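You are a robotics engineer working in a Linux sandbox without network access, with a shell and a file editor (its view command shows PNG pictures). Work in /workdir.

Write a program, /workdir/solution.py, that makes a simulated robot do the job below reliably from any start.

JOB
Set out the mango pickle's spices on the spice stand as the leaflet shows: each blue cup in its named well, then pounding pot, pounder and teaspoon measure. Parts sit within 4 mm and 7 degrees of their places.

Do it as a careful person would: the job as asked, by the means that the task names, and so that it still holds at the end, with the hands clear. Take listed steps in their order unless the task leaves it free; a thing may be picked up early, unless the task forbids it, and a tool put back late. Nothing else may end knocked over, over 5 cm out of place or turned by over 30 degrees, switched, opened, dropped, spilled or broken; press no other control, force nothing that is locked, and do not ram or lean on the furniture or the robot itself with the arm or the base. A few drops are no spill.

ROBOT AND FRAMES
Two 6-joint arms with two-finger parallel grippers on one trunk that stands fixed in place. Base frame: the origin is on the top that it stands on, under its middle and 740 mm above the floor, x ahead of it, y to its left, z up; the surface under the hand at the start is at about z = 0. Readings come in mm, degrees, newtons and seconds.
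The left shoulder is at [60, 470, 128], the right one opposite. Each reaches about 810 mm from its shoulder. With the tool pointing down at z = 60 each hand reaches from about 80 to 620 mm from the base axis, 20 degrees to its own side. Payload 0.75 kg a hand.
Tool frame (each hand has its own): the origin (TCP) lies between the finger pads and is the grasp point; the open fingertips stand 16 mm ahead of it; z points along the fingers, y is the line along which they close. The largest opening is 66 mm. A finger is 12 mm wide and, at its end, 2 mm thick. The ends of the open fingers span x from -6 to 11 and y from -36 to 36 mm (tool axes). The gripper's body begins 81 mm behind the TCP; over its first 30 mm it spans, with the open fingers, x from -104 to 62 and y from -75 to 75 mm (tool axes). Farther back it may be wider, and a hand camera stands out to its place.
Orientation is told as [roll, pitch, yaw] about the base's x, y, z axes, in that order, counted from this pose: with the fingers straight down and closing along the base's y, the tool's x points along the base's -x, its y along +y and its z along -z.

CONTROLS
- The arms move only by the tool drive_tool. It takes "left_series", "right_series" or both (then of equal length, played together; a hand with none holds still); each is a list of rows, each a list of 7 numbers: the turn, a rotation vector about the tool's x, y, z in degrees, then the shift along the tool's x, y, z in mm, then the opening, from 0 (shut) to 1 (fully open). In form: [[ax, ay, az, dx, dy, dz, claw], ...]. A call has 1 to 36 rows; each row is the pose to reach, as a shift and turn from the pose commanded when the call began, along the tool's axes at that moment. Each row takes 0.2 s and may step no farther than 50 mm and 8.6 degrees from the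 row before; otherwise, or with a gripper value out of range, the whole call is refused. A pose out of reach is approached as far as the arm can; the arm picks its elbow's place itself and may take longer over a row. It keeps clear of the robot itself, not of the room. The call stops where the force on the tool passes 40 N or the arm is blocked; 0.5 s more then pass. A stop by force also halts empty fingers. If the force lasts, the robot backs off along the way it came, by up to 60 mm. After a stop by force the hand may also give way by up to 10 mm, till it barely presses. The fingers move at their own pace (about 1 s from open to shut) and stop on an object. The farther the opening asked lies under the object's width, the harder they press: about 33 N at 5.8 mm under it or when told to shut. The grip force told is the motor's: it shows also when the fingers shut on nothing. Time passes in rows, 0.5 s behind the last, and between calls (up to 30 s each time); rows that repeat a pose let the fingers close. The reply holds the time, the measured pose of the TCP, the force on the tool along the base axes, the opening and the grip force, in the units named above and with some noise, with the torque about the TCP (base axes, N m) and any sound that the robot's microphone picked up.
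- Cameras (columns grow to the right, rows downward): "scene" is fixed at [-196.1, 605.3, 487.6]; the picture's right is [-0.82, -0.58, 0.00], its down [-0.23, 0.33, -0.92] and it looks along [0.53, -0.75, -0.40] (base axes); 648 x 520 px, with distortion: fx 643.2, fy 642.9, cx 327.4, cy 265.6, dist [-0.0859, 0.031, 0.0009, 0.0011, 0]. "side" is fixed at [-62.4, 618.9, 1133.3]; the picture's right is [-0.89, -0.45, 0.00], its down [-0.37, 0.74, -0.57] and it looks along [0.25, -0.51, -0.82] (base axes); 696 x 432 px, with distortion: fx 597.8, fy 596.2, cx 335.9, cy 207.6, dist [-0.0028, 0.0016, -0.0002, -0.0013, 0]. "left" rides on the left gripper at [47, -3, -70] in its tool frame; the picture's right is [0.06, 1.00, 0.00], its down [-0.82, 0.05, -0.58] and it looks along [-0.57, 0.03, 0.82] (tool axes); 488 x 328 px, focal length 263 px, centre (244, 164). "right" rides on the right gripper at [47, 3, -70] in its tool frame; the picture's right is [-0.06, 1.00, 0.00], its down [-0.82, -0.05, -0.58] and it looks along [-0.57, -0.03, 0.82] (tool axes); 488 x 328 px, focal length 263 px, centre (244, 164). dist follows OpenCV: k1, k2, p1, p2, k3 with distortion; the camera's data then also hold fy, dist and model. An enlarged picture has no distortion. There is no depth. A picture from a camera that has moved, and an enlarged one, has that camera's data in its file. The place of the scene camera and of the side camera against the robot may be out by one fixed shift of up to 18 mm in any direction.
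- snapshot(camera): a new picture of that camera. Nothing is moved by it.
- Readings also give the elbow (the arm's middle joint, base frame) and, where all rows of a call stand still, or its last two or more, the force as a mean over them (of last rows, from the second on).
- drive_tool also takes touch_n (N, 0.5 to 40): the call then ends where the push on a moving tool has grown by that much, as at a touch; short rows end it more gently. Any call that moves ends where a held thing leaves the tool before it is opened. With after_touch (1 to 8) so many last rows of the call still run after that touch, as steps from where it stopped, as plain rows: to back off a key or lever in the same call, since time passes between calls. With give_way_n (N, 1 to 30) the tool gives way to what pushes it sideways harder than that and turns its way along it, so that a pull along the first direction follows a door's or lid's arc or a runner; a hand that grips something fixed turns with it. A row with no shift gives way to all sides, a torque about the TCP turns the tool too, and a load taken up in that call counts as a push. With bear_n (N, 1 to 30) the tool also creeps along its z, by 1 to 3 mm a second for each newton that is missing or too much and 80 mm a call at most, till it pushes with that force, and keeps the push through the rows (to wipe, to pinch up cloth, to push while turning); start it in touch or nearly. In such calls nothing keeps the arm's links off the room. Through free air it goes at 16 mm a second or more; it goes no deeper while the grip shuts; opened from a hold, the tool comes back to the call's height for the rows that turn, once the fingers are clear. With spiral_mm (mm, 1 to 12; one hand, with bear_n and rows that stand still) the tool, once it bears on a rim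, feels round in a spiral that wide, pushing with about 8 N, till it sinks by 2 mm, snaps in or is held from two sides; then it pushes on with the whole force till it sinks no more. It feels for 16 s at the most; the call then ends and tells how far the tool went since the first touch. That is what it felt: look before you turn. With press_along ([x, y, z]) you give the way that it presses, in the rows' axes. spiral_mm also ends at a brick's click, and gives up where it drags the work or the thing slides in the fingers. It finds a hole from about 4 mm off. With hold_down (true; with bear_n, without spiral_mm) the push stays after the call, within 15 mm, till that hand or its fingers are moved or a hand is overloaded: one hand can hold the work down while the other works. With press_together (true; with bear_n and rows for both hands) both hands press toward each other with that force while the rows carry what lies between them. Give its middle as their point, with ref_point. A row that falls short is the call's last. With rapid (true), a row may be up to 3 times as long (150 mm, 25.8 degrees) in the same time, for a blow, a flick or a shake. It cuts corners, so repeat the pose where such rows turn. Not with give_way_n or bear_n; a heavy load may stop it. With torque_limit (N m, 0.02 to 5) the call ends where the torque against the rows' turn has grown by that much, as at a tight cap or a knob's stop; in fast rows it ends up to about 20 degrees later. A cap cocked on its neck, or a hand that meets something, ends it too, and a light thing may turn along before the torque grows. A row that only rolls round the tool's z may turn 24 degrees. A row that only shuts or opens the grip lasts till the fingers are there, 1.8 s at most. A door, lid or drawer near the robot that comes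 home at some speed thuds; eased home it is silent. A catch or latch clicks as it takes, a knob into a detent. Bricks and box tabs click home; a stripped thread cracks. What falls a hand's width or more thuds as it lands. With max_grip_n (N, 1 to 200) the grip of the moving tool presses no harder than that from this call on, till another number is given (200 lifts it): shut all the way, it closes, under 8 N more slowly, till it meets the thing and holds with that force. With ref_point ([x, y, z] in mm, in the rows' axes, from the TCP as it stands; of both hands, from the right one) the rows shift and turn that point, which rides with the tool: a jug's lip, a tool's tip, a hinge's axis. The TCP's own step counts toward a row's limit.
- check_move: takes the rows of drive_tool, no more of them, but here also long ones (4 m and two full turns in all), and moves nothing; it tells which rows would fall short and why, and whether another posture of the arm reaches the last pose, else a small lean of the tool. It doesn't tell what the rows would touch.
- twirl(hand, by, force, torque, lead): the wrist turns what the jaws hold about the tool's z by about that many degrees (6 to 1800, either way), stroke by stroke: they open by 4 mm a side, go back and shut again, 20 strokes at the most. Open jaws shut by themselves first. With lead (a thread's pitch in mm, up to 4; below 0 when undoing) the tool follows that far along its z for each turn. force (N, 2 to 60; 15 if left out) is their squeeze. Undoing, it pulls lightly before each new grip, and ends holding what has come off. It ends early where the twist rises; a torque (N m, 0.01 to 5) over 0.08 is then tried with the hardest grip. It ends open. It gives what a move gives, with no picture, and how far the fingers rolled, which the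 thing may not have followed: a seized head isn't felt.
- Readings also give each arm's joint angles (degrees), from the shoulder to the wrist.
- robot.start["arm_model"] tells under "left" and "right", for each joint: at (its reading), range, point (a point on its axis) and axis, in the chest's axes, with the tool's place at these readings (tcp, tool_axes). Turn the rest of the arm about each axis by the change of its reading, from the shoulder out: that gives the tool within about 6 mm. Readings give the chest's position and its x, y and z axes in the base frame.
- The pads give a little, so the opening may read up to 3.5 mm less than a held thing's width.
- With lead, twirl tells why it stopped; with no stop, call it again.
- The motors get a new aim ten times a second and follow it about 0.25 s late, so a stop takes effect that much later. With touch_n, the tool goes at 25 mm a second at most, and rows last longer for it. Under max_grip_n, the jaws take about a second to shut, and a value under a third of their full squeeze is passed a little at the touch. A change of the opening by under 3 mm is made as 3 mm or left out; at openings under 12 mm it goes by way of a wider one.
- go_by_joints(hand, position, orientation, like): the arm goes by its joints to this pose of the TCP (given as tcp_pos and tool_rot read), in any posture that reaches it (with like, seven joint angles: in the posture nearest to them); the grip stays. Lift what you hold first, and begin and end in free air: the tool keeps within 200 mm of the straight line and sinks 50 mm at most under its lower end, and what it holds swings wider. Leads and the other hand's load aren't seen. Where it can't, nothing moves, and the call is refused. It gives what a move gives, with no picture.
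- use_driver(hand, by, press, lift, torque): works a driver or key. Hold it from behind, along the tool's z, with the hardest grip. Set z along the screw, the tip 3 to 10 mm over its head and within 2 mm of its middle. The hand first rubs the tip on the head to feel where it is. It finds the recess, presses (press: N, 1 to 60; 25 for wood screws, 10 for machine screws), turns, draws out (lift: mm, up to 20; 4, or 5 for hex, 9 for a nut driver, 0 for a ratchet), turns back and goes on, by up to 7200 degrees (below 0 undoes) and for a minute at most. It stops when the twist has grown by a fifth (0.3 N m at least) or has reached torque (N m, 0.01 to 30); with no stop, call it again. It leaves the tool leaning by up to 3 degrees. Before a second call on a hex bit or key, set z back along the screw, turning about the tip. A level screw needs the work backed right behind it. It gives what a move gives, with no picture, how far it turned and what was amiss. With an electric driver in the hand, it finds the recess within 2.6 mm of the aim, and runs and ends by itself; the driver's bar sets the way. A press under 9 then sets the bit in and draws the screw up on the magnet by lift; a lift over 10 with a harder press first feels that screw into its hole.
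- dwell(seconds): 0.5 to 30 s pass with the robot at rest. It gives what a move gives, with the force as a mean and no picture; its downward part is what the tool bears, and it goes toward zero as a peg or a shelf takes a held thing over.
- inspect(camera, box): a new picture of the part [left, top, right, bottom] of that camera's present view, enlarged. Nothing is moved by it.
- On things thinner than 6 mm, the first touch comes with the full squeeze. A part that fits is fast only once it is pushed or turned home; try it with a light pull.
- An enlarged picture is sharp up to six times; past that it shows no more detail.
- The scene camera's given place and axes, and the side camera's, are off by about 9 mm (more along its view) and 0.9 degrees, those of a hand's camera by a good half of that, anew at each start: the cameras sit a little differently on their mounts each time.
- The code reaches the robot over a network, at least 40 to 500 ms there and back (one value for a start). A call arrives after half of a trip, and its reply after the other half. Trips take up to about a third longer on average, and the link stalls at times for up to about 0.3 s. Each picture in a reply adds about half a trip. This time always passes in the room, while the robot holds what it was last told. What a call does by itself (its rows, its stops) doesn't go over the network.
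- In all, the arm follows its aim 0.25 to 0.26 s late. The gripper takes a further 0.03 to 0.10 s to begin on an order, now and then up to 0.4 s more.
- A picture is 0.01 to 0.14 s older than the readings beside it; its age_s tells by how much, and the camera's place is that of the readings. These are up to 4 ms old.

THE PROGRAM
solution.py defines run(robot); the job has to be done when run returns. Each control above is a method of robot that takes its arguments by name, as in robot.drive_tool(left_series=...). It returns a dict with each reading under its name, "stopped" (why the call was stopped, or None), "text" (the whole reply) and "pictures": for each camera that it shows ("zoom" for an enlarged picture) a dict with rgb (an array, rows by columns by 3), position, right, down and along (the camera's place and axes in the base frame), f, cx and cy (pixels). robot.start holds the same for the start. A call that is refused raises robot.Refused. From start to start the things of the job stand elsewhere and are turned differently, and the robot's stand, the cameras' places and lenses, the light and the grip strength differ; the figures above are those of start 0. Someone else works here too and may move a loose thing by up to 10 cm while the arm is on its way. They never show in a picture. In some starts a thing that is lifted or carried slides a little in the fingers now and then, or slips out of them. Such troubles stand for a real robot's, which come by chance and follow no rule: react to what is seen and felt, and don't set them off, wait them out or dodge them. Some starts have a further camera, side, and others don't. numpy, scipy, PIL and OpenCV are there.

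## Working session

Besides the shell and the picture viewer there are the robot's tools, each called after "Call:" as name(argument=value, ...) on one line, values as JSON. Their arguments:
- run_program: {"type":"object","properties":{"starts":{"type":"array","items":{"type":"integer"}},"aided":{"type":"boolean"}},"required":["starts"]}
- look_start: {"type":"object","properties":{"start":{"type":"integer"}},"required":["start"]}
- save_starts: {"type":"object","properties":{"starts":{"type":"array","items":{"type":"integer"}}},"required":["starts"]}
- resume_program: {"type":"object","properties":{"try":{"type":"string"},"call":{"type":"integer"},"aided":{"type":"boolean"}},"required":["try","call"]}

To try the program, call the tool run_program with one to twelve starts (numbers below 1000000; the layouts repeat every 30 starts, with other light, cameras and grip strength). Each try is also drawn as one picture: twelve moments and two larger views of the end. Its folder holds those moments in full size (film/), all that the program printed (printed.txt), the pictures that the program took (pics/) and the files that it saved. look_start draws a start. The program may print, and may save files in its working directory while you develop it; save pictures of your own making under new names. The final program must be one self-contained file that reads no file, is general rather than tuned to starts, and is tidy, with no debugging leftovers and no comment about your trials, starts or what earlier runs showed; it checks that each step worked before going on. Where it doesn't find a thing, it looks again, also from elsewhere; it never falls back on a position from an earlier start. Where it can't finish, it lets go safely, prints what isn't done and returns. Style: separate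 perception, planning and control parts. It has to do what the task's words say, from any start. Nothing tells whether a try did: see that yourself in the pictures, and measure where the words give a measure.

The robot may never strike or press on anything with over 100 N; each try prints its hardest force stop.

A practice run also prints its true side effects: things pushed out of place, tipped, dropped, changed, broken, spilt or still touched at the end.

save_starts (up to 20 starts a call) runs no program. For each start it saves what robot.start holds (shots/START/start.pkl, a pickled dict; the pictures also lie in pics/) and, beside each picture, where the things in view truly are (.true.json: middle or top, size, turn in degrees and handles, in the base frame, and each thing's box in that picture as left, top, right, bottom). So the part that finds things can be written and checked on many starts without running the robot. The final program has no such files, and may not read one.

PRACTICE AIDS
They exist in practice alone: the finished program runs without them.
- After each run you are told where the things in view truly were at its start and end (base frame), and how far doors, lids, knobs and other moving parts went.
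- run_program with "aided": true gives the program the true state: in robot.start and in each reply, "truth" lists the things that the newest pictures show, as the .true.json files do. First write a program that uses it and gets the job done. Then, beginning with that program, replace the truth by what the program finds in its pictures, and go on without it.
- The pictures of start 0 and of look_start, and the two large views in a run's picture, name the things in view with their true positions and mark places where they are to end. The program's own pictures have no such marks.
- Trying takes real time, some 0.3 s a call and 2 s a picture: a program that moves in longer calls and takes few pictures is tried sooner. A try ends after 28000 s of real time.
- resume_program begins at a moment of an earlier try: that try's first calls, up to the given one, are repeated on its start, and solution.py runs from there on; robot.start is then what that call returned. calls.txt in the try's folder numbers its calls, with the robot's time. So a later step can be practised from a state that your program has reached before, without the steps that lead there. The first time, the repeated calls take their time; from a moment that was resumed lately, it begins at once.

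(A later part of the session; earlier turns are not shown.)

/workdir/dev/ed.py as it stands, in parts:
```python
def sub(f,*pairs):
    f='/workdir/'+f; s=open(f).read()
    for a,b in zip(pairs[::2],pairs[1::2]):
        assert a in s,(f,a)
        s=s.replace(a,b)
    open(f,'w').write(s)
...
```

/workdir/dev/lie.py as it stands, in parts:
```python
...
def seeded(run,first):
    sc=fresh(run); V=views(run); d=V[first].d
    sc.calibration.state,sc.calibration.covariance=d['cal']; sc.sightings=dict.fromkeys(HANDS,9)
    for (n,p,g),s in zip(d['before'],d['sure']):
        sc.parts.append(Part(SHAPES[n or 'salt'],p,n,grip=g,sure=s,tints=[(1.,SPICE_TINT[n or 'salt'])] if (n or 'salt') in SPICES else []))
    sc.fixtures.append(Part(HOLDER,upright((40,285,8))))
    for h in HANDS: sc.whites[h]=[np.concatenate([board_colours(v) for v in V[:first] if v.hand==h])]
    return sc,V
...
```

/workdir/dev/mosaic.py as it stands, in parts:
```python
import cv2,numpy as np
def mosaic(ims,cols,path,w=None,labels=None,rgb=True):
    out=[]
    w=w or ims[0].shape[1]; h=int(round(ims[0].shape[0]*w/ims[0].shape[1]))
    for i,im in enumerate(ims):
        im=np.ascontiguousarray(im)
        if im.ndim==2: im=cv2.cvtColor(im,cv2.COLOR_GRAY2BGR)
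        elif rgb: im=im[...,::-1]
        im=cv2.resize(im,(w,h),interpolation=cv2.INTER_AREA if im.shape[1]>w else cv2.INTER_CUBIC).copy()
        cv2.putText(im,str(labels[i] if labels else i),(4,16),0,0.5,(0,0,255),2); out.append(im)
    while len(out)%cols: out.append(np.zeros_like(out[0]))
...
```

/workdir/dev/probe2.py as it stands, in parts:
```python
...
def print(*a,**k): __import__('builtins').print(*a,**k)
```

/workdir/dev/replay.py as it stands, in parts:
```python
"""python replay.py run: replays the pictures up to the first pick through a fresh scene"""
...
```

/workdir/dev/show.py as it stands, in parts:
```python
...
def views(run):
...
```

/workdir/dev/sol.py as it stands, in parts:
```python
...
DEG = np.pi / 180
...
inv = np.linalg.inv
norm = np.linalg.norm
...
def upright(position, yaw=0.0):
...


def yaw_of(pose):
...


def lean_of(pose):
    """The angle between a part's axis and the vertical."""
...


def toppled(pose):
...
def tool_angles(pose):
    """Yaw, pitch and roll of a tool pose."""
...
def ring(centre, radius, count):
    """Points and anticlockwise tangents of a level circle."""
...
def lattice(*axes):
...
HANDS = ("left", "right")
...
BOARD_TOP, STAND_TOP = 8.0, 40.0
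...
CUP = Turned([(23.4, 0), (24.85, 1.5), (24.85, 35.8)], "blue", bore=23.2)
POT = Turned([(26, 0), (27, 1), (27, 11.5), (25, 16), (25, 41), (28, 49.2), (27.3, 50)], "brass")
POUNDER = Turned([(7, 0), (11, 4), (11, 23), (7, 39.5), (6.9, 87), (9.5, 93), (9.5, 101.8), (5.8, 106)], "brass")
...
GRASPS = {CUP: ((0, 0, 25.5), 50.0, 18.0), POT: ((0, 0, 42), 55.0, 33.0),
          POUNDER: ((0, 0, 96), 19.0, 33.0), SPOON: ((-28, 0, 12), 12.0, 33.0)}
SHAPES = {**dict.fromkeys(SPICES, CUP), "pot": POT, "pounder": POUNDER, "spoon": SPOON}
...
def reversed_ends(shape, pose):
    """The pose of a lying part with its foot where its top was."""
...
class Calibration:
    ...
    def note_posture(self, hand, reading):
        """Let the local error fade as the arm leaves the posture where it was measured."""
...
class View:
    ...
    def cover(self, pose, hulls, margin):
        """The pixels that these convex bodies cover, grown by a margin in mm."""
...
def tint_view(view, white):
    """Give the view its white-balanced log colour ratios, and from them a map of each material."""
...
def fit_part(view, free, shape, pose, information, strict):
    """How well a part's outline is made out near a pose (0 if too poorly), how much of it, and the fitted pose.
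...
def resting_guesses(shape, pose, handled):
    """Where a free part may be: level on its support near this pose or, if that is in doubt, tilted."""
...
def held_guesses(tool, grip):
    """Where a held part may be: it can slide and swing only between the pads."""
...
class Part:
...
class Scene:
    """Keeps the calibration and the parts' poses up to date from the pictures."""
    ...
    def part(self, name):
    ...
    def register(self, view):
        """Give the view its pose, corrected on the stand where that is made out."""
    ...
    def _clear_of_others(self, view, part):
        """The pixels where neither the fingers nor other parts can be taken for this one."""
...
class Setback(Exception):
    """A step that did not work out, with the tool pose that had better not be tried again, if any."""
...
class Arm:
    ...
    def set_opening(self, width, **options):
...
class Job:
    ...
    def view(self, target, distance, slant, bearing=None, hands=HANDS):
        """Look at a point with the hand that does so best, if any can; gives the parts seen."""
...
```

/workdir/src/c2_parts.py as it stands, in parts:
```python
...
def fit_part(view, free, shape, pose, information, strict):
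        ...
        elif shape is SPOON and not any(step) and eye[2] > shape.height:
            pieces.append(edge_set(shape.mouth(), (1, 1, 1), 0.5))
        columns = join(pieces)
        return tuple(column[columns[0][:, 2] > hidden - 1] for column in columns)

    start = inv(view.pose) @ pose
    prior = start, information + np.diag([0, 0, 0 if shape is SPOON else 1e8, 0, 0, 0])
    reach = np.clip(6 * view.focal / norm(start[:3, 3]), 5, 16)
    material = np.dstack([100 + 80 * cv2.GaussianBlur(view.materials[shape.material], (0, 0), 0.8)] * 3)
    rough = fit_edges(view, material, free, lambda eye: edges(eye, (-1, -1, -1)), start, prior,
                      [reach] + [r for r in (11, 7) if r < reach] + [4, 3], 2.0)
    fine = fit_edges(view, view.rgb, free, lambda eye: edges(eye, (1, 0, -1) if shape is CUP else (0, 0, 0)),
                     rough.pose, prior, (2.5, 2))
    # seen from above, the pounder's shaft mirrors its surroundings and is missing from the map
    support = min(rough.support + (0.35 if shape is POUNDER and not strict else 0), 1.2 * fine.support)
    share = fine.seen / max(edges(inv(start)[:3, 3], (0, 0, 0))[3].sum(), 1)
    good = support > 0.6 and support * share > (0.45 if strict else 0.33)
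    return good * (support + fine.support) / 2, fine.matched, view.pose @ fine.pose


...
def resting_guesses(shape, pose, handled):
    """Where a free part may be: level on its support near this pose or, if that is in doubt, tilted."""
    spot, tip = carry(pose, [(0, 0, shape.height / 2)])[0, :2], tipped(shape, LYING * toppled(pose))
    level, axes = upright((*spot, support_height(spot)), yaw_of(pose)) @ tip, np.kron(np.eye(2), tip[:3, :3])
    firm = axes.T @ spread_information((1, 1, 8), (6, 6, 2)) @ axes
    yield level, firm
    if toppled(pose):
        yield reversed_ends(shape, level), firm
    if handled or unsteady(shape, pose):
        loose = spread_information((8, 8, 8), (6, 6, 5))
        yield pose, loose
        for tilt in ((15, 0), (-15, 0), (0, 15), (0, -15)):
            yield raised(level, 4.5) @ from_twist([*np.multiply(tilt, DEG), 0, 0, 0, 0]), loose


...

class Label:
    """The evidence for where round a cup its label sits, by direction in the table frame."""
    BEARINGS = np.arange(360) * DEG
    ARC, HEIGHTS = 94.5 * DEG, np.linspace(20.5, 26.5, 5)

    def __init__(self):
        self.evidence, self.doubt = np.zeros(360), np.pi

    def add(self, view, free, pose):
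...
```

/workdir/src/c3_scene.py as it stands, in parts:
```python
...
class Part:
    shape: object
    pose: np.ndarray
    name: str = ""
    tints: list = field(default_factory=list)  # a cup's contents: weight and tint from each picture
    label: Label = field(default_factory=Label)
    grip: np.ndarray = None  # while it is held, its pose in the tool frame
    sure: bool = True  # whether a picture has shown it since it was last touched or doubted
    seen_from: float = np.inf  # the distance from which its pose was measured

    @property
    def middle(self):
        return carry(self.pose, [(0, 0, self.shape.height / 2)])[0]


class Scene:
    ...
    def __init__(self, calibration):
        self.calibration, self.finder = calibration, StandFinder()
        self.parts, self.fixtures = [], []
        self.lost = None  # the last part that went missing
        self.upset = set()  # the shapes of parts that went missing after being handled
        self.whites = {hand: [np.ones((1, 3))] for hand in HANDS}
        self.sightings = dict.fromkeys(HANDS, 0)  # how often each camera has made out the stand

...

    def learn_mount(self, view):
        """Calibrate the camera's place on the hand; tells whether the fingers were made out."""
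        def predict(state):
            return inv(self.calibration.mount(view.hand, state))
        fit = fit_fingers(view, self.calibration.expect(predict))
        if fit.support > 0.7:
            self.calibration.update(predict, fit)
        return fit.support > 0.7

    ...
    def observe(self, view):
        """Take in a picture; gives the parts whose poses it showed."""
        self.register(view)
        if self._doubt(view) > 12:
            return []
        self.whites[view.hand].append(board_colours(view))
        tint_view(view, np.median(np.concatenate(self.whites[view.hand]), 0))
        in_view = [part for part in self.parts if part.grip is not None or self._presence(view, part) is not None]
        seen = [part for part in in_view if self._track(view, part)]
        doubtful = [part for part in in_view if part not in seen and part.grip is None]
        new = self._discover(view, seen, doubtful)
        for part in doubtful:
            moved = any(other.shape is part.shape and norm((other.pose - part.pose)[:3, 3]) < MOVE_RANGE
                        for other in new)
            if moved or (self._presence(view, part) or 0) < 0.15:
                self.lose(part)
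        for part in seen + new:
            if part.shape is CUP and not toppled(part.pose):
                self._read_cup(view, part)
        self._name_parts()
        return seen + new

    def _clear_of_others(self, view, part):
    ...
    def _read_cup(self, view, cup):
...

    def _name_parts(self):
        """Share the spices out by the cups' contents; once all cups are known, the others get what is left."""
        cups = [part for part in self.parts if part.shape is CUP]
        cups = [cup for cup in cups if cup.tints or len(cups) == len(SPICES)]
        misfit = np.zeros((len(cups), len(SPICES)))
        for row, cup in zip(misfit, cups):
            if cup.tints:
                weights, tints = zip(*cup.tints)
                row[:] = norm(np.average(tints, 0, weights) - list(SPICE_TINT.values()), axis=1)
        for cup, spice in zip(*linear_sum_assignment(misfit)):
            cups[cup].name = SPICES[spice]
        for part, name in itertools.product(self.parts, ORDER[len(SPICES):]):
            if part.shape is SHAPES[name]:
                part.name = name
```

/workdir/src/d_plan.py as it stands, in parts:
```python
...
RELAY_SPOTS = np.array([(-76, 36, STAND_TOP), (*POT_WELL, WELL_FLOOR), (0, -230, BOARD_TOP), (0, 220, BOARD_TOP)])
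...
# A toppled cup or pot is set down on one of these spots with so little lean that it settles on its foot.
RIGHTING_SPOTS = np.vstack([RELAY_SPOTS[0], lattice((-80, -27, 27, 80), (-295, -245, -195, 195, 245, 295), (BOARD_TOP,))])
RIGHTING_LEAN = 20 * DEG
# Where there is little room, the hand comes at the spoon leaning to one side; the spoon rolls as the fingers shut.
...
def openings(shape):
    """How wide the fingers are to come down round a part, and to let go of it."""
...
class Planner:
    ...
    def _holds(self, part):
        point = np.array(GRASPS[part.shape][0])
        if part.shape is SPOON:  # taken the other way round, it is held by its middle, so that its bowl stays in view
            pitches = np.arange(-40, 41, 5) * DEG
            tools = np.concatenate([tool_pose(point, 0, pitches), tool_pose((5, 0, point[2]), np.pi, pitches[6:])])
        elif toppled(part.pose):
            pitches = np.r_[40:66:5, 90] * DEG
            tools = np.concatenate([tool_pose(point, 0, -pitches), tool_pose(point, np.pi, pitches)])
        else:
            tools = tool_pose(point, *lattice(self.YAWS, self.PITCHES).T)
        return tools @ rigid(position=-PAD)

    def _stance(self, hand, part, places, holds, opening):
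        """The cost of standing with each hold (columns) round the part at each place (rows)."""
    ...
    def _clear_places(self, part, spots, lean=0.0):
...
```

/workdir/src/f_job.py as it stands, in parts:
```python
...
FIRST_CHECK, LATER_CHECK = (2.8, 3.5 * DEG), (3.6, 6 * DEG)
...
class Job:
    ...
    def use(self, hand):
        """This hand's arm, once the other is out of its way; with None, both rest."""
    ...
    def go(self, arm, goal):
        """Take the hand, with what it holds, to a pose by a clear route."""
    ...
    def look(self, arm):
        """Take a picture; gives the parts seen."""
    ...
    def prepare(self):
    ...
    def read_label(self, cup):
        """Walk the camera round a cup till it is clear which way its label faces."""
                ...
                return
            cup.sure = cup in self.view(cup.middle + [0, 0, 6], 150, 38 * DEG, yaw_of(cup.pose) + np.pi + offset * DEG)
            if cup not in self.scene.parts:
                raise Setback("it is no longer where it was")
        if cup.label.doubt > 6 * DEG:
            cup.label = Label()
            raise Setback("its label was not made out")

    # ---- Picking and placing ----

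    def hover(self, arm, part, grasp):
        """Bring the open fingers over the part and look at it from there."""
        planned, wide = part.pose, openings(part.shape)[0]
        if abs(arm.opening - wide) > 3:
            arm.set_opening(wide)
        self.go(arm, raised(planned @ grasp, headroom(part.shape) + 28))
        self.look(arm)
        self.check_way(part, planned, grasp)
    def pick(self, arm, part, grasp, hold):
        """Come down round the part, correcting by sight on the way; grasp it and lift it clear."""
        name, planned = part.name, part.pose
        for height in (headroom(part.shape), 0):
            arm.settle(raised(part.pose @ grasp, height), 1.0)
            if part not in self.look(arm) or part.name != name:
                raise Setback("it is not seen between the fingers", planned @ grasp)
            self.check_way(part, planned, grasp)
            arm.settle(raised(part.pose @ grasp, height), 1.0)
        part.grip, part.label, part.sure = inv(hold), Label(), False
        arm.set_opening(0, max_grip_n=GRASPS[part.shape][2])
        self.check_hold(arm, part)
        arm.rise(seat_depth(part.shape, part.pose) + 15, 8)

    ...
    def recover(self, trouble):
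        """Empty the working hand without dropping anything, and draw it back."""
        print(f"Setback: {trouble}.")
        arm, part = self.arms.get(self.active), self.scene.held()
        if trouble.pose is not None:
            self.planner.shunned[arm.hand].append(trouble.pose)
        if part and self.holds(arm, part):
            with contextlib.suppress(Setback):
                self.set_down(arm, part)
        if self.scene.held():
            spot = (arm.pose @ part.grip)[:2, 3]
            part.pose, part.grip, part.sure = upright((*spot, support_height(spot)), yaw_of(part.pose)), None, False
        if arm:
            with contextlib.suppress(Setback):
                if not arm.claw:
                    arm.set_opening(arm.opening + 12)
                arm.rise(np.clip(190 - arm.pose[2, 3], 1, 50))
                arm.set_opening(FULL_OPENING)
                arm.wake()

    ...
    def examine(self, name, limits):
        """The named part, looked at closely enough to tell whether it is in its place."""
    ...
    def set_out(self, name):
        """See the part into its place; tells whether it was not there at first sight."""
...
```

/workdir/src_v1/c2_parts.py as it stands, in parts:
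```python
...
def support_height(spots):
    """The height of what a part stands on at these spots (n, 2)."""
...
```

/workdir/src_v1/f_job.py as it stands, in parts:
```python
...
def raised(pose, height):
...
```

View /workdir/view/a.jpg

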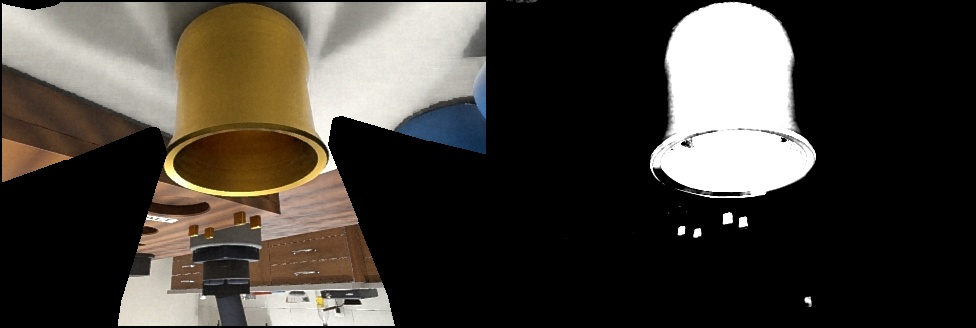

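```bash
cd /workdir/dev && cat > dbg.py <<'EOF'
from lie import *
import sol
sc,V=seeded('030_start573',32); v=V[32]
sc.calibration.note_posture(v.hand,v.reading); sc.register(v); tint_view(v,v.d['white'])
p=sc.part('pot'); free=sc._clear_of_others(v,p)
fe=sol.fit_edges
def spy(*a):
    f=fe(*a); print('   seen %.0f support %.2f'%(f.seen,f.support),(v.pose@f.pose)[:3,3],round(lean_of(v.pose@f.pose)/DEG,1)); return f
sol.fit_edges=spy
print(p.pose[:3,3])
for pose,info in resting_guesses(POT,p.pose,True): print(fit_part(v,free,POT,pose,info,False)[:2])
EOF
python dbg.py; cat data.py | head -30; cat p2.py | head -40
```

```text
[  19.83 -203.96    8.35]
   seen 145 support 0.55 [  18.42 -203.7     6.13] 0.5
   seen 149 support 0.58 [  18.75 -203.31    6.11] 0.4
(np.float64(0.0), np.float64(87.0))
   seen 143 support 0.52 [  18.53 -203.95    6.29] 0.6
   seen 149 support 0.60 [  19.03 -203.53    6.37] 1.0
(np.float64(0.0), np.float64(89.0))
   seen 130 support 0.67 [  17.74 -201.41    7.22] 12.0
   seen 130 support 0.49 [  18.68 -202.26    7.41] 9.5
(np.float64(0.0), np.float64(64.0))
   seen 136 support 0.56 [  18.75 -205.34    7.49] 7.4
   seen 143 support 0.50 [  19.67 -205.65    8.16] 7.0
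(np.float64(0.0), np.float64(72.0))
   seen 134 support 0.59 [  19.02 -202.98    8.44] 3.2
   seen 147 support 0.90 [  19.7  -203.82    8.36] 0.1
(np.float64(0.0), np.float64(133.0))
   seen 130 support 0.65 [  17.66 -201.41    7.21] 12.2
   seen 131 support 0.49 [  18.4  -202.21    7.28] 9.3
(np.float64(0.0), np.float64(64.0))
from sol import *
import pickle,glob,time,sys
from mosaic import mosaic
np.set_printoptions(linewidth=220,suppress=True,precision=2)
RUNS=['007_start0']+[f'010_start{s}' for s in(1,3,5,7)]+[f'011_start{s}' for s in(2,20,26,44,71,109)]
def short(n):
    r=[k for k in ORDER if k in n.replace('pounding','')]; return r[0] if r else None
def true_pose(t,c):
    n=short(t['name']); return upright((*(np.array(t['centre'][:2])-c),t['foot_top_z'][0]),(t['yaw']+(180 if n=='spoon' else 90))*DEG)
def load(run):
    D=pickle.load(open(f'../runs/{run}/log.pkl','rb')); alls=[t for _,_,r in [(0,0,D['start'])]+D['calls'] for t in r.get('truth') or []]
    c=np.array([t for t in alls if t['name']=='brass pounder'][0]['centre'][:2])-[40,285]
    truth={}
    for t in alls[::-1]:
        if short(t['name']): truth[short(t['name'])]=true_pose(t,c)
    out=[]
    for d in D['views']:
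        r=D['calls'][d['call']][2]; p=r['pictures'][d['hand']]; v=View(d['hand'],p,d['reading'],d['opening']); v.pose=d['pose']; v.mask_fingers(d['mount'])
        for t in r['truth']:
            if short(t['name']): truth[short(t['name'])]=true_pose(t,c)
        v.truth=dict(truth); v.tag=d['tag']; v.raw=p['rgb']; v.ok=d['ok']; out.append(v)
    return out
def dots(im,uv,col,k=1,r=1):
    for u in uv:
        if abs(u).max()<2000: cv2.circle(im,tuple(np.round((u+.5)*k-.5).astype(int)),r,col,-1)
def load_tinted(run):
    V=load(run)
    for h in HANDS:
        w=np.median(np.vstack([board_colours(v) for v in V if v.hand==h]),0)
        for v in V:
from data import *
import json
def layout(s):
    T={}
    for f in glob.glob(f'../shots/{s}/pics/*.true.json')+glob.glob(f'../shots/{s}/*.true.json'):
        d=json.load(open(f)); d=d if isinstance(d,list) else d.get('things',d)
        for t in d: T[t['name']]=t
    c=np.array(T['brass pounder']['centre'][:2])-[40,285]
    return c,{short(n):true_pose(t,c) for n,t in T.items() if short(n)}
if __name__=='__main__':
  st=pickle.load(open('../shots/0/start.pkl','rb')); rng=np.random.default_rng(int(sys.argv[1]) if sys.argv[1:] else 0)
  for s in range(30):
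    c,P=layout(s)
    cal=Calibration({h:nominal_mount(st['pictures'][h],read_pose(st,h)) for h in HANDS}); cal.state=rng.normal(size=len(cal.state))*cal.spread; cal.seed_stand(upright((*c,0)))
    sc=Scene(cal); pl=Planner(cal,sc); sc.parts=[Part(SHAPES[n],p,n) for n,p in P.items()]; sc.fixtures=[Part(HOLDER,P['pounder'])]
    out=[]; t=time.time()
    for n in ORDER:
        p=sc.part(n)
        if p is None: out.append(n+' ??'); continue
        for k in range(4):
            h=pl.hop(p); a=tool_angles(p.pose@h.grasp)/DEG
            fin=norm(h.place[:3,3]-PLACES[n][:3,3])<1 and (n in('pot','pounder') or abs(wrap(yaw_of(h.place)-yaw_of(PLACES[n])))<.01)
            out.append(f'{n[:4] if k==0 else ">"}:{h.hand[0]}{h.cost:.0f}/{a[1]:.0f}'+(f'R{a[2]:.0f}' if abs(a[2])>1 else '')+('REV' if n=='spoon' and h.hold[0,0]>0 else '')+('' if fin else f'@{h.place[0,3]:.0f},{h.place[1,3]:.0f}'))
            p.pose=h.place
            if fin: break
    print(s,c,'%.0fs'%(time.time()-t),' '.join(out))
```

```bash
cd /workdir && for b in 021 024 025; do echo $b; cat runs/${b}_*/log.txt runs/${b}_*/printed.txt 2>/dev/null | grep "^Setback" | cut -c1-70 | sort | uniq -c; done
```

```text
021
      7 Setback: it is not where it was.
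      1 Setback: the left arm stopped: stopped in row 4 (left hand): the held 
      1 Setback: the left arm stopped: stopped in row 5 (left hand): the held 
      1 Setback: the right arm stopped: stopped in row 11 (right hand): the he
      5 Setback: the right hand fell short.
      1 Setback: the spoon could not be brought to its place.
024
      1 Setback: it has moved.
      1 Setback: it has slid too far in the fingers.
      1 Setback: it is no longer where it was.
      1 Setback: it is not seen between the fingers.
025
      1 Setback: it does not go down into its place.
      1 Setback: it has moved.
      1 Setback: it has slid too far in the fingers.
      1 Setback: the left arm stopped: stopped in row 5 (left hand): the held 
      1 Setback: the left arm stopped: stopped in row 6 (left hand): the held 
      1 Setback: the left arm stopped: stopped in row 8 (left hand): the held 
      1 Setback: the left hand stopped short.
      1 Setback: the right arm stopped: stopped in row 10 (right hand): the he
      1 Setback: the right arm stopped: stopped in row 16 (right hand): the he
      3 Setback: the right arm stopped: stopped in row 6 (right hand): the hel
      1 Setback: the right arm stopped: stopped in row 7 (right hand): the hel
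      1 Setback: the right arm stopped: stopped in row 9 (right hand): the hel
      1 Setback: the turmeric was not found.
```

```bash
cd /workdir/dev && cat > dbg.py <<'EOF'
from show import *
import sol,os
fe=sol.fit_edges
rows=[]
for run in sorted(os.listdir('../runs')):
    if not run.startswith(('025','030')): continue
    for i,v in enumerate(views(run)):
        if v.d['name']!='pot' or v.tag not in('pick','align','lower'): continue
        tint_view(v,v.d['white']); P=[(n,p,g,s) for n,p,g,s in v.d['before'] and v.d['after'] if n=='pot']
        if not P: continue
        n,p,g,s=P[0]; sc=Scene(None); sc.parts=[Part(SHAPES[n],p,n) for n,p,g,s in v.d['after']]; free=sc._clear_of_others(v,sc.part('pot'))
        out=[]
        for mode in (0,1):
            got=[]
            def spy(view,image,free,model,pose,prior,reaches,tol=1.0):
                slack=max(2,1.2*view.focal/norm(pose[:3,3]+pose[:3,2]*25))
                if mode:
                    if tol==2: tol=slack
                    else: reaches=(slack+1.5,2.5,2)
                f=fe(view,image,free,model,pose,prior,reaches,tol); got.append(f); return f
            sol.fit_edges=spy
            pose,info=next(resting_guesses(POT,p,False)) if g is None else next(held_guesses(p@inv(g),g))
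            r=fit_part(v,free,POT,pose,info,False); out+=[got[0].support,got[1].support,norm((r[2]-p)[:3,3])]
        rows.append(out)
        if min(out[0],1.2*out[1])<.72 or min(out[3],1.2*out[4])<.72: print(run,i,v.tag,np.array(out))
rows=np.array(rows); print(len(rows),np.percentile(rows,[5,50,95],axis=0))
EOF
python dbg.py
```

```text
025_start434 110 lower [0.71 0.85 0.03 0.72 0.85 0.02]
030_start528 33 pick [0.67 0.82 0.64 0.76 0.92 0.68]
030_start573 31 pick [0.68 0.94 0.12 0.7  0.94 0.17]
030_start573 32 pick [0.55 0.58 2.57 0.71 0.62 2.17]
76 [[0.76 0.84 0.   0.78 0.83 0.  ]
 [0.96 0.95 0.02 0.98 0.94 0.08]
 [1.   0.99 0.84 1.   0.99 0.9 ]]
```

```bash
cd /workdir/dev && python - <<'EOF'
from ed import *
sub('src/c2_parts.py',
"""    material = np.dstack([100 + 80""","""    slack = max(2.0, reach / 5) if shape is POT else 2.0  # at its outline the pot mirrors the work board
    material = np.dstack([100 + 80""",
"""+ [4, 3], 2.0)""","""+ [4, 3], slack)""",
"""                     rough.pose, prior, (2.5, 2))""","""                     rough.pose, prior, (slack + 0.5, 2))""",
"""    if toppled(pose):
        yield reversed_ends(shape, level), firm""","""    if toppled(pose) and shape is POUNDER:
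        yield reversed_ends(shape, level), firm""",
"""class Label:""",'''def mouth_evidence(view, free, shape, pose):
    """A vector towards the mouth of a lying cup or pot, from the end that shows: the foot is plain, the mouth not."""
    local = inv(view.pose) @ pose
    along = inv(local)[2, 3] - shape.height / 2
    disc = view.cover(local, [ring((0, 0, shape.height * (along > 0)), shape.radius - 4, 24)[0]], 0) & free
    if abs(along) < 55 or disc.sum() < 400:
        return np.zeros(3)
    logs = np.log(view.rgb[disc > 0] + 8)
    return (norm(logs - np.median(logs, 0), axis=1).mean() - 0.35) * np.sign(along) * pose[:3, 2]


class Label:''')
sub('src/c3_scene.py',
"""    label: Label = field(default_factory=Label)
""","""    label: Label = field(default_factory=Label)
    mouthward: np.ndarray = field(default_factory=lambda: np.zeros(3))  # while it lies, where its mouth seems to face
""",
"""        self.upset = set()  # the shapes of parts that went missing after being handled""",
"""        self.upset = set()  # the shapes of parts that may have toppled""",
"""            if part.shape is CUP and not toppled(part.pose):
                self._read_cup(view, part)
""","""            if part.shape is CUP and not toppled(part.pose):
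                self._read_cup(view, part)
            elif part.shape in (CUP, POT) and toppled(part.pose) and part.grip is None:
                self._tell_ends(view, part)
""",
"""    def _name_parts(self):""","""    def _tell_ends(self, view, part):
        part.mouthward += mouth_evidence(view, self._clear_of_others(view, part), part.shape, part.pose)
        if part.mouthward @ part.pose[:3, 2] < 0:
            part.pose = reversed_ends(part.shape, part.pose)

    def _name_parts(self):""",
"""    def learn_mount(self, view):""",'''    def drop(self, part, spot):
        """Note that the held part has fallen, about at this spot."""
        part.pose, part.grip, part.sure = upright((*spot, support_height(spot)), yaw_of(part.pose)), None, False
        self.upset.add(part.shape)

    def learn_mount(self, view):''')
sub('src/f_job.py',
"""            spot = (arm.pose @ part.grip)[:2, 3]
            part.pose, part.grip, part.sure = upright((*spot, support_height(spot)), yaw_of(part.pose)), None, False
""","""            self.scene.drop(part, (arm.pose @ part.grip)[:2, 3])
""",
"""part.grip, part.label, part.sure = inv(hold), Label(), False""","""part.grip, part.label, part.mouthward, part.sure = inv(hold), Label(), np.zeros(3), False""",
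"""        if part.shape is CUP and not toppled(part.pose):
            self.read_label(part)
""","""        if toppled(part.pose):
            self.look_at_ends(part)
        if part.shape is CUP and not toppled(part.pose):
            self.read_label(part)
""",
"""    # ---- Picking and placing ----
""",'''    def look_at_ends(self, part):
        """Look at a toppled part from both ends and from the side, to tell how it lies."""
        heading = yaw_of(part.pose)
        for offset, slant in ((0, 45), (180, 45), (90, 15)):
            self.view(part.middle, 150, slant * DEG, heading + offset * DEG)
            if part not in self.scene.parts:
                raise Setback("it is no longer where it was")

    # ---- Picking and placing ----
''')
sub('src/d_plan.py',
"""RIGHTING_SPOTS = np.vstack([RELAY_SPOTS[0], lattice((-80, -27, 27, 80), (-295, -245, -195, 195, 245, 295), (BOARD_TOP,))])""",
"""RIGHTING_SPOTS = np.vstack([RELAY_SPOTS[0],
                            lattice((-80, -27, 27, 80), (-295, -245, -195, 195, 245, 295), (BOARD_TOP,))])""")
EOF
cat > topple.py <<'EOF'
_Traced=Job
class Job(_Traced):
    NAMES=('chilli','pot','pounder')
    def topple(s,name,rng):
        part=s.examine(name,FIRST_CHECK); P=s.planner; shape=part.shape; keep=GRASPS[shape]
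        if shape is POT: GRASPS[POT]=((0,0,24),50.,40.)
        try:
            wide=openings(shape)[0]
            holds=P._holds(part); ang=tool_angles(holds); holds=holds[np.abs(np.abs(ang[:,1])-30*DEG)<.01]; ang=tool_angles(holds); opts=[]
            for hand in HANDS:
                pick=P._stance(hand,part,part.pose[None],holds,wide)[0]
                for k in np.argsort(pick)[:5]:
                    if not np.isfinite(pick[k]): continue
                    lean=-np.sign(ang[k,1])*(60 if shape is POUNDER else 72)*DEG
                    places=raised(P._clear_places(part,RIGHTING_SPOTS[1:],lean),12)@upright((0,0,0),-ang[k,0])
                    cost=P._stance(hand,part,places,holds[k][None],wide)[:,0]+pick[k]+rng.uniform(0,3,len(places))+np.abs(places[:,0,3])/20
                    opts.append((cost.min(),hand,holds[k],places[cost.argmin()]))
            cost,hand,hold,place=min(opts,key=lambda o:o[0]); print(' topple',name,cost,place[:3,3])
            arm=s.use(hand); s.hover(arm,part,hold); s.pick(arm,part,hold,hold)
            s.go(arm,place@inv(part.grip)); s.look(arm); arm.set_opening(66); s.robot.dwell(seconds=2); s.recover(Setback('toppled'))
        finally: GRASPS[shape]=keep
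    def do(s):
        s.prepare(); rng=np.random.default_rng(int(abs(s.robot.start['left_tcp_pos'][0])*10))
        for name in s.NAMES:
            s.now=name; print('== topple',name)
            for k in range(3):
                try: s.topple(name,rng); break
                except Setback as t: s.recover(t)
            try: s.set_out(name)
            except Setback as t: s.recover(t)
EOF
cd .. && python build.py dev/rec.py dev/trace.py dev/topple.py && cd dev && python lie.py 025_start432 60 62 turmeric 2>&1 | tail -3; grep -n -E "Setback|==" ../runs/025_start432/log.txt | head
```

```text
60 right 7 0.1s None
61 right 7 0.1s None
62 left 7 0.1s None
12:== turmeric
58:Setback: the right arm stopped: stopped in row 10 (right hand): the held thing left the tool; the commanded pose is now the measured one.
98:Setback: the turmeric was not found.
```

Call:
run_program(starts=[573,528,519,576], aided=true)

```text
start 573: the program ran to its end; ended at 852 s after 389 calls; force stops 0; side effects: spice mortar is still touched; picture: runs/031_start573/film.png
truly, at the start (base frame, mm): turmeric cup middle [77.0, -272.0, 26.0], turned 176.0 degrees; chilli cup middle [185.0, -309.0, 26.0], turned -101.0 degrees; hing cup middle [253.0, 182.0, 26.0], turned -21.0 degrees; mustard cup middle [294.0, 285.0, 26.0], turned 133.0 degrees; salt cup middle [145.0, 275.0, 26.0], turned -110.0 degrees; brass pounding pot middle [200.0, -222.0, 33.0], turned -90.0 degrees; brass pounder middle [220.0, 268.0, 61.0], turned -90.0 degrees; teaspoon measure middle [276.0, -262.0, 16.0], turned -90.0 degrees; spice stand leaflet middle [459.0, -77.0, 133.0], turned -88.0 degrees
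truly, at the end (base frame, mm): turmeric cup middle [78.0, -271.0, 26.0], turned 176.0 degrees; chilli cup middle [223.0, 48.0, 48.0], turned -92.0 degrees; hing cup middle [255.0, 183.0, 26.0], turned -21.0 degrees; mustard cup middle [296.0, 286.0, 26.0], turned 133.0 degrees; salt cup middle [147.0, 276.0, 26.0], turned -110.0 degrees; brass pounding pot middle [63.0, 33.0, 59.0], turned -143.0 degrees; brass pounder middle [143.0, 165.0, 19.0], turned 140.0 degrees; teaspoon measure middle [277.0, -261.0, 16.0], turned -90.0 degrees; spice stand leaflet middle [459.0, -77.0, 133.0], turned -88.0 degrees
pictures 114 calls 389

start 528: the program ran to its end; ended at 951 s after 417 calls; force stops 0; side effects: none; picture: runs/031_start528/film.png
truly, at the start (base frame, mm): turmeric cup middle [63.0, -308.0, 26.0], turned 160.0 degrees; chilli cup middle [208.0, -299.0, 26.0], turned -49.0 degrees; hing cup middle [88.0, 264.0, 26.0], turned 31.0 degrees; mustard cup middle [192.0, 183.0, 26.0], turned -83.0 degrees; salt cup middle [108.0, 183.0, 26.0], turned -74.0 degrees; brass pounding pot middle [74.0, -210.0, 33.0], turned 67.0 degrees; brass pounder middle [220.0, 268.0, 61.0], turned -90.0 degrees; teaspoon measure middle [276.0, -262.0, 16.0], turned -90.0 degrees
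truly, at the end (base frame, mm): turmeric cup middle [63.0, -308.0, 26.0], turned 160.0 degrees; chilli cup middle [219.0, 49.0, 48.0], turned -88.0 degrees; hing cup middle [88.0, 264.0, 26.0], turned 31.0 degrees; mustard cup middle [192.0, 183.0, 26.0], turned -83.0 degrees; salt cup middle [108.0, 183.0, 26.0], turned -74.0 degrees; brass pounding pot middle [148.0, -16.0, 55.0], turned -140.0 degrees; brass pounder middle [131.0, 258.0, 19.0], turned 138.0 degrees; teaspoon measure middle [276.0, -261.0, 16.0], turned -90.0 degrees
pictures 125 calls 417

start 519: the program ran to its end; ended at 825 s after 399 calls; force stops 0; side effects: none; picture: runs/031_start519/film.png
truly, at the start (base frame, mm): turmeric cup middle [306.0, -272.0, 26.0], turned 110.0 degrees; chilli cup middle [236.0, -362.0, 26.0], turned 20.0 degrees; hing cup middle [444.0, 231.0, 26.0], turned -18.0 degrees; mustard cup middle [327.0, 136.0, 26.0], turned 156.0 degrees; salt cup middle [231.0, 142.0, 26.0], turned -128.0 degrees; brass pounding pot middle [349.0, -364.0, 33.0], turned -78.0 degrees; brass pounder middle [370.0, 218.0, 61.0], turned -90.0 degrees; teaspoon measure middle [426.0, -311.0, 16.0], turned -90.0 degrees; spice stand middle [330.0, -67.0, 29.0], turned -90.0 degrees; spice work board middle [330.0, -67.0, 14.0], turned -90.0 degrees; spice stand leaflet middle [587.0, -113.0, 133.0], turned -89.0 degrees
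truly, at the end (base frame, mm): turmeric cup middle [306.0, -272.0, 26.0], turned 110.0 degrees; chilli cup middle [370.0, -3.0, 48.0], turned -90.0 degrees; hing cup middle [444.0, 231.0, 26.0], turned -18.0 degrees; mustard cup middle [327.0, 136.0, 26.0], turned 156.0 degrees; salt cup middle [231.0, 142.0, 26.0], turned -128.0 degrees; brass pounding pot middle [299.0, -66.0, 55.0], turned -20.0 degrees; brass pounder middle [301.0, 154.0, 18.0], turned 140.0 degrees; teaspoon measure middle [426.0, -311.0, 16.0], turned -90.0 degrees; steel tray middle [210.0, 705.0, 11.0], turned -90.0 degrees; spice stand middle [330.0, -67.0, 29.0], turned -90.0 degrees; spice stand leaflet middle [587.0, -113.0, 133.0], turned -89.0 degrees; spice work board middle [330.0, -67.0, 14.0], turned -90.0 degrees
pictures 121 calls 399

start 576: the program ran to its end; ended at 1193 s after 517 calls; force stops 0; side effects: none; picture: runs/031_start576/film.png
truly, at the start (base frame, mm): turmeric cup middle [219.0, -279.0, 26.0], turned -36.0 degrees; chilli cup middle [282.0, -372.0, 26.0], turned -12.0 degrees; hing cup middle [263.0, 235.0, 26.0], turned 133.0 degrees; mustard cup middle [375.0, 148.0, 26.0], turned 77.0 degrees; salt cup middle [258.0, 133.0, 26.0], turned -74.0 degrees; brass pounding pot middle [353.0, -295.0, 33.0], turned 88.0 degrees; brass pounder middle [370.0, 218.0, 61.0], turned -90.0 degrees; teaspoon measure middle [425.0, -354.0, 16.0], turned 81.0 degrees; spice stand middle [330.0, -67.0, 29.0], turned -90.0 degrees; spice work board middle [330.0, -67.0, 14.0], turned -90.0 degrees; spice stand leaflet middle [575.0, -154.0, 133.0], turned -89.0 degrees
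truly, at the end (base frame, mm): turmeric cup middle [220.0, -279.0, 26.0], turned -35.0 degrees; chilli cup middle [370.0, -1.0, 48.0], turned -88.0 degrees; hing cup middle [263.0, 235.0, 26.0], turned 133.0 degrees; mustard cup middle [375.0, 148.0, 26.0], turned 77.0 degrees; salt cup middle [258.0, 133.0, 26.0], turned -74.0 degrees; brass pounding pot middle [299.0, -67.0, 55.0], turned 113.0 degrees; brass pounder middle [64.0, -353.0, 11.0], turned -89.0 degrees; teaspoon measure middle [426.0, -354.0, 16.0], turned 81.0 degrees; steel tray middle [210.0, 705.0, 11.0], turned -90.0 degrees; spice stand leaflet middle [575.0, -154.0, 133.0], turned -89.0 degrees; spice stand middle [331.0, -66.0, 29.0], turned -90.0 degrees; spice work board middle [331.0, -67.0, 14.0], turned -90.0 degrees
pictures 141 calls 517
```

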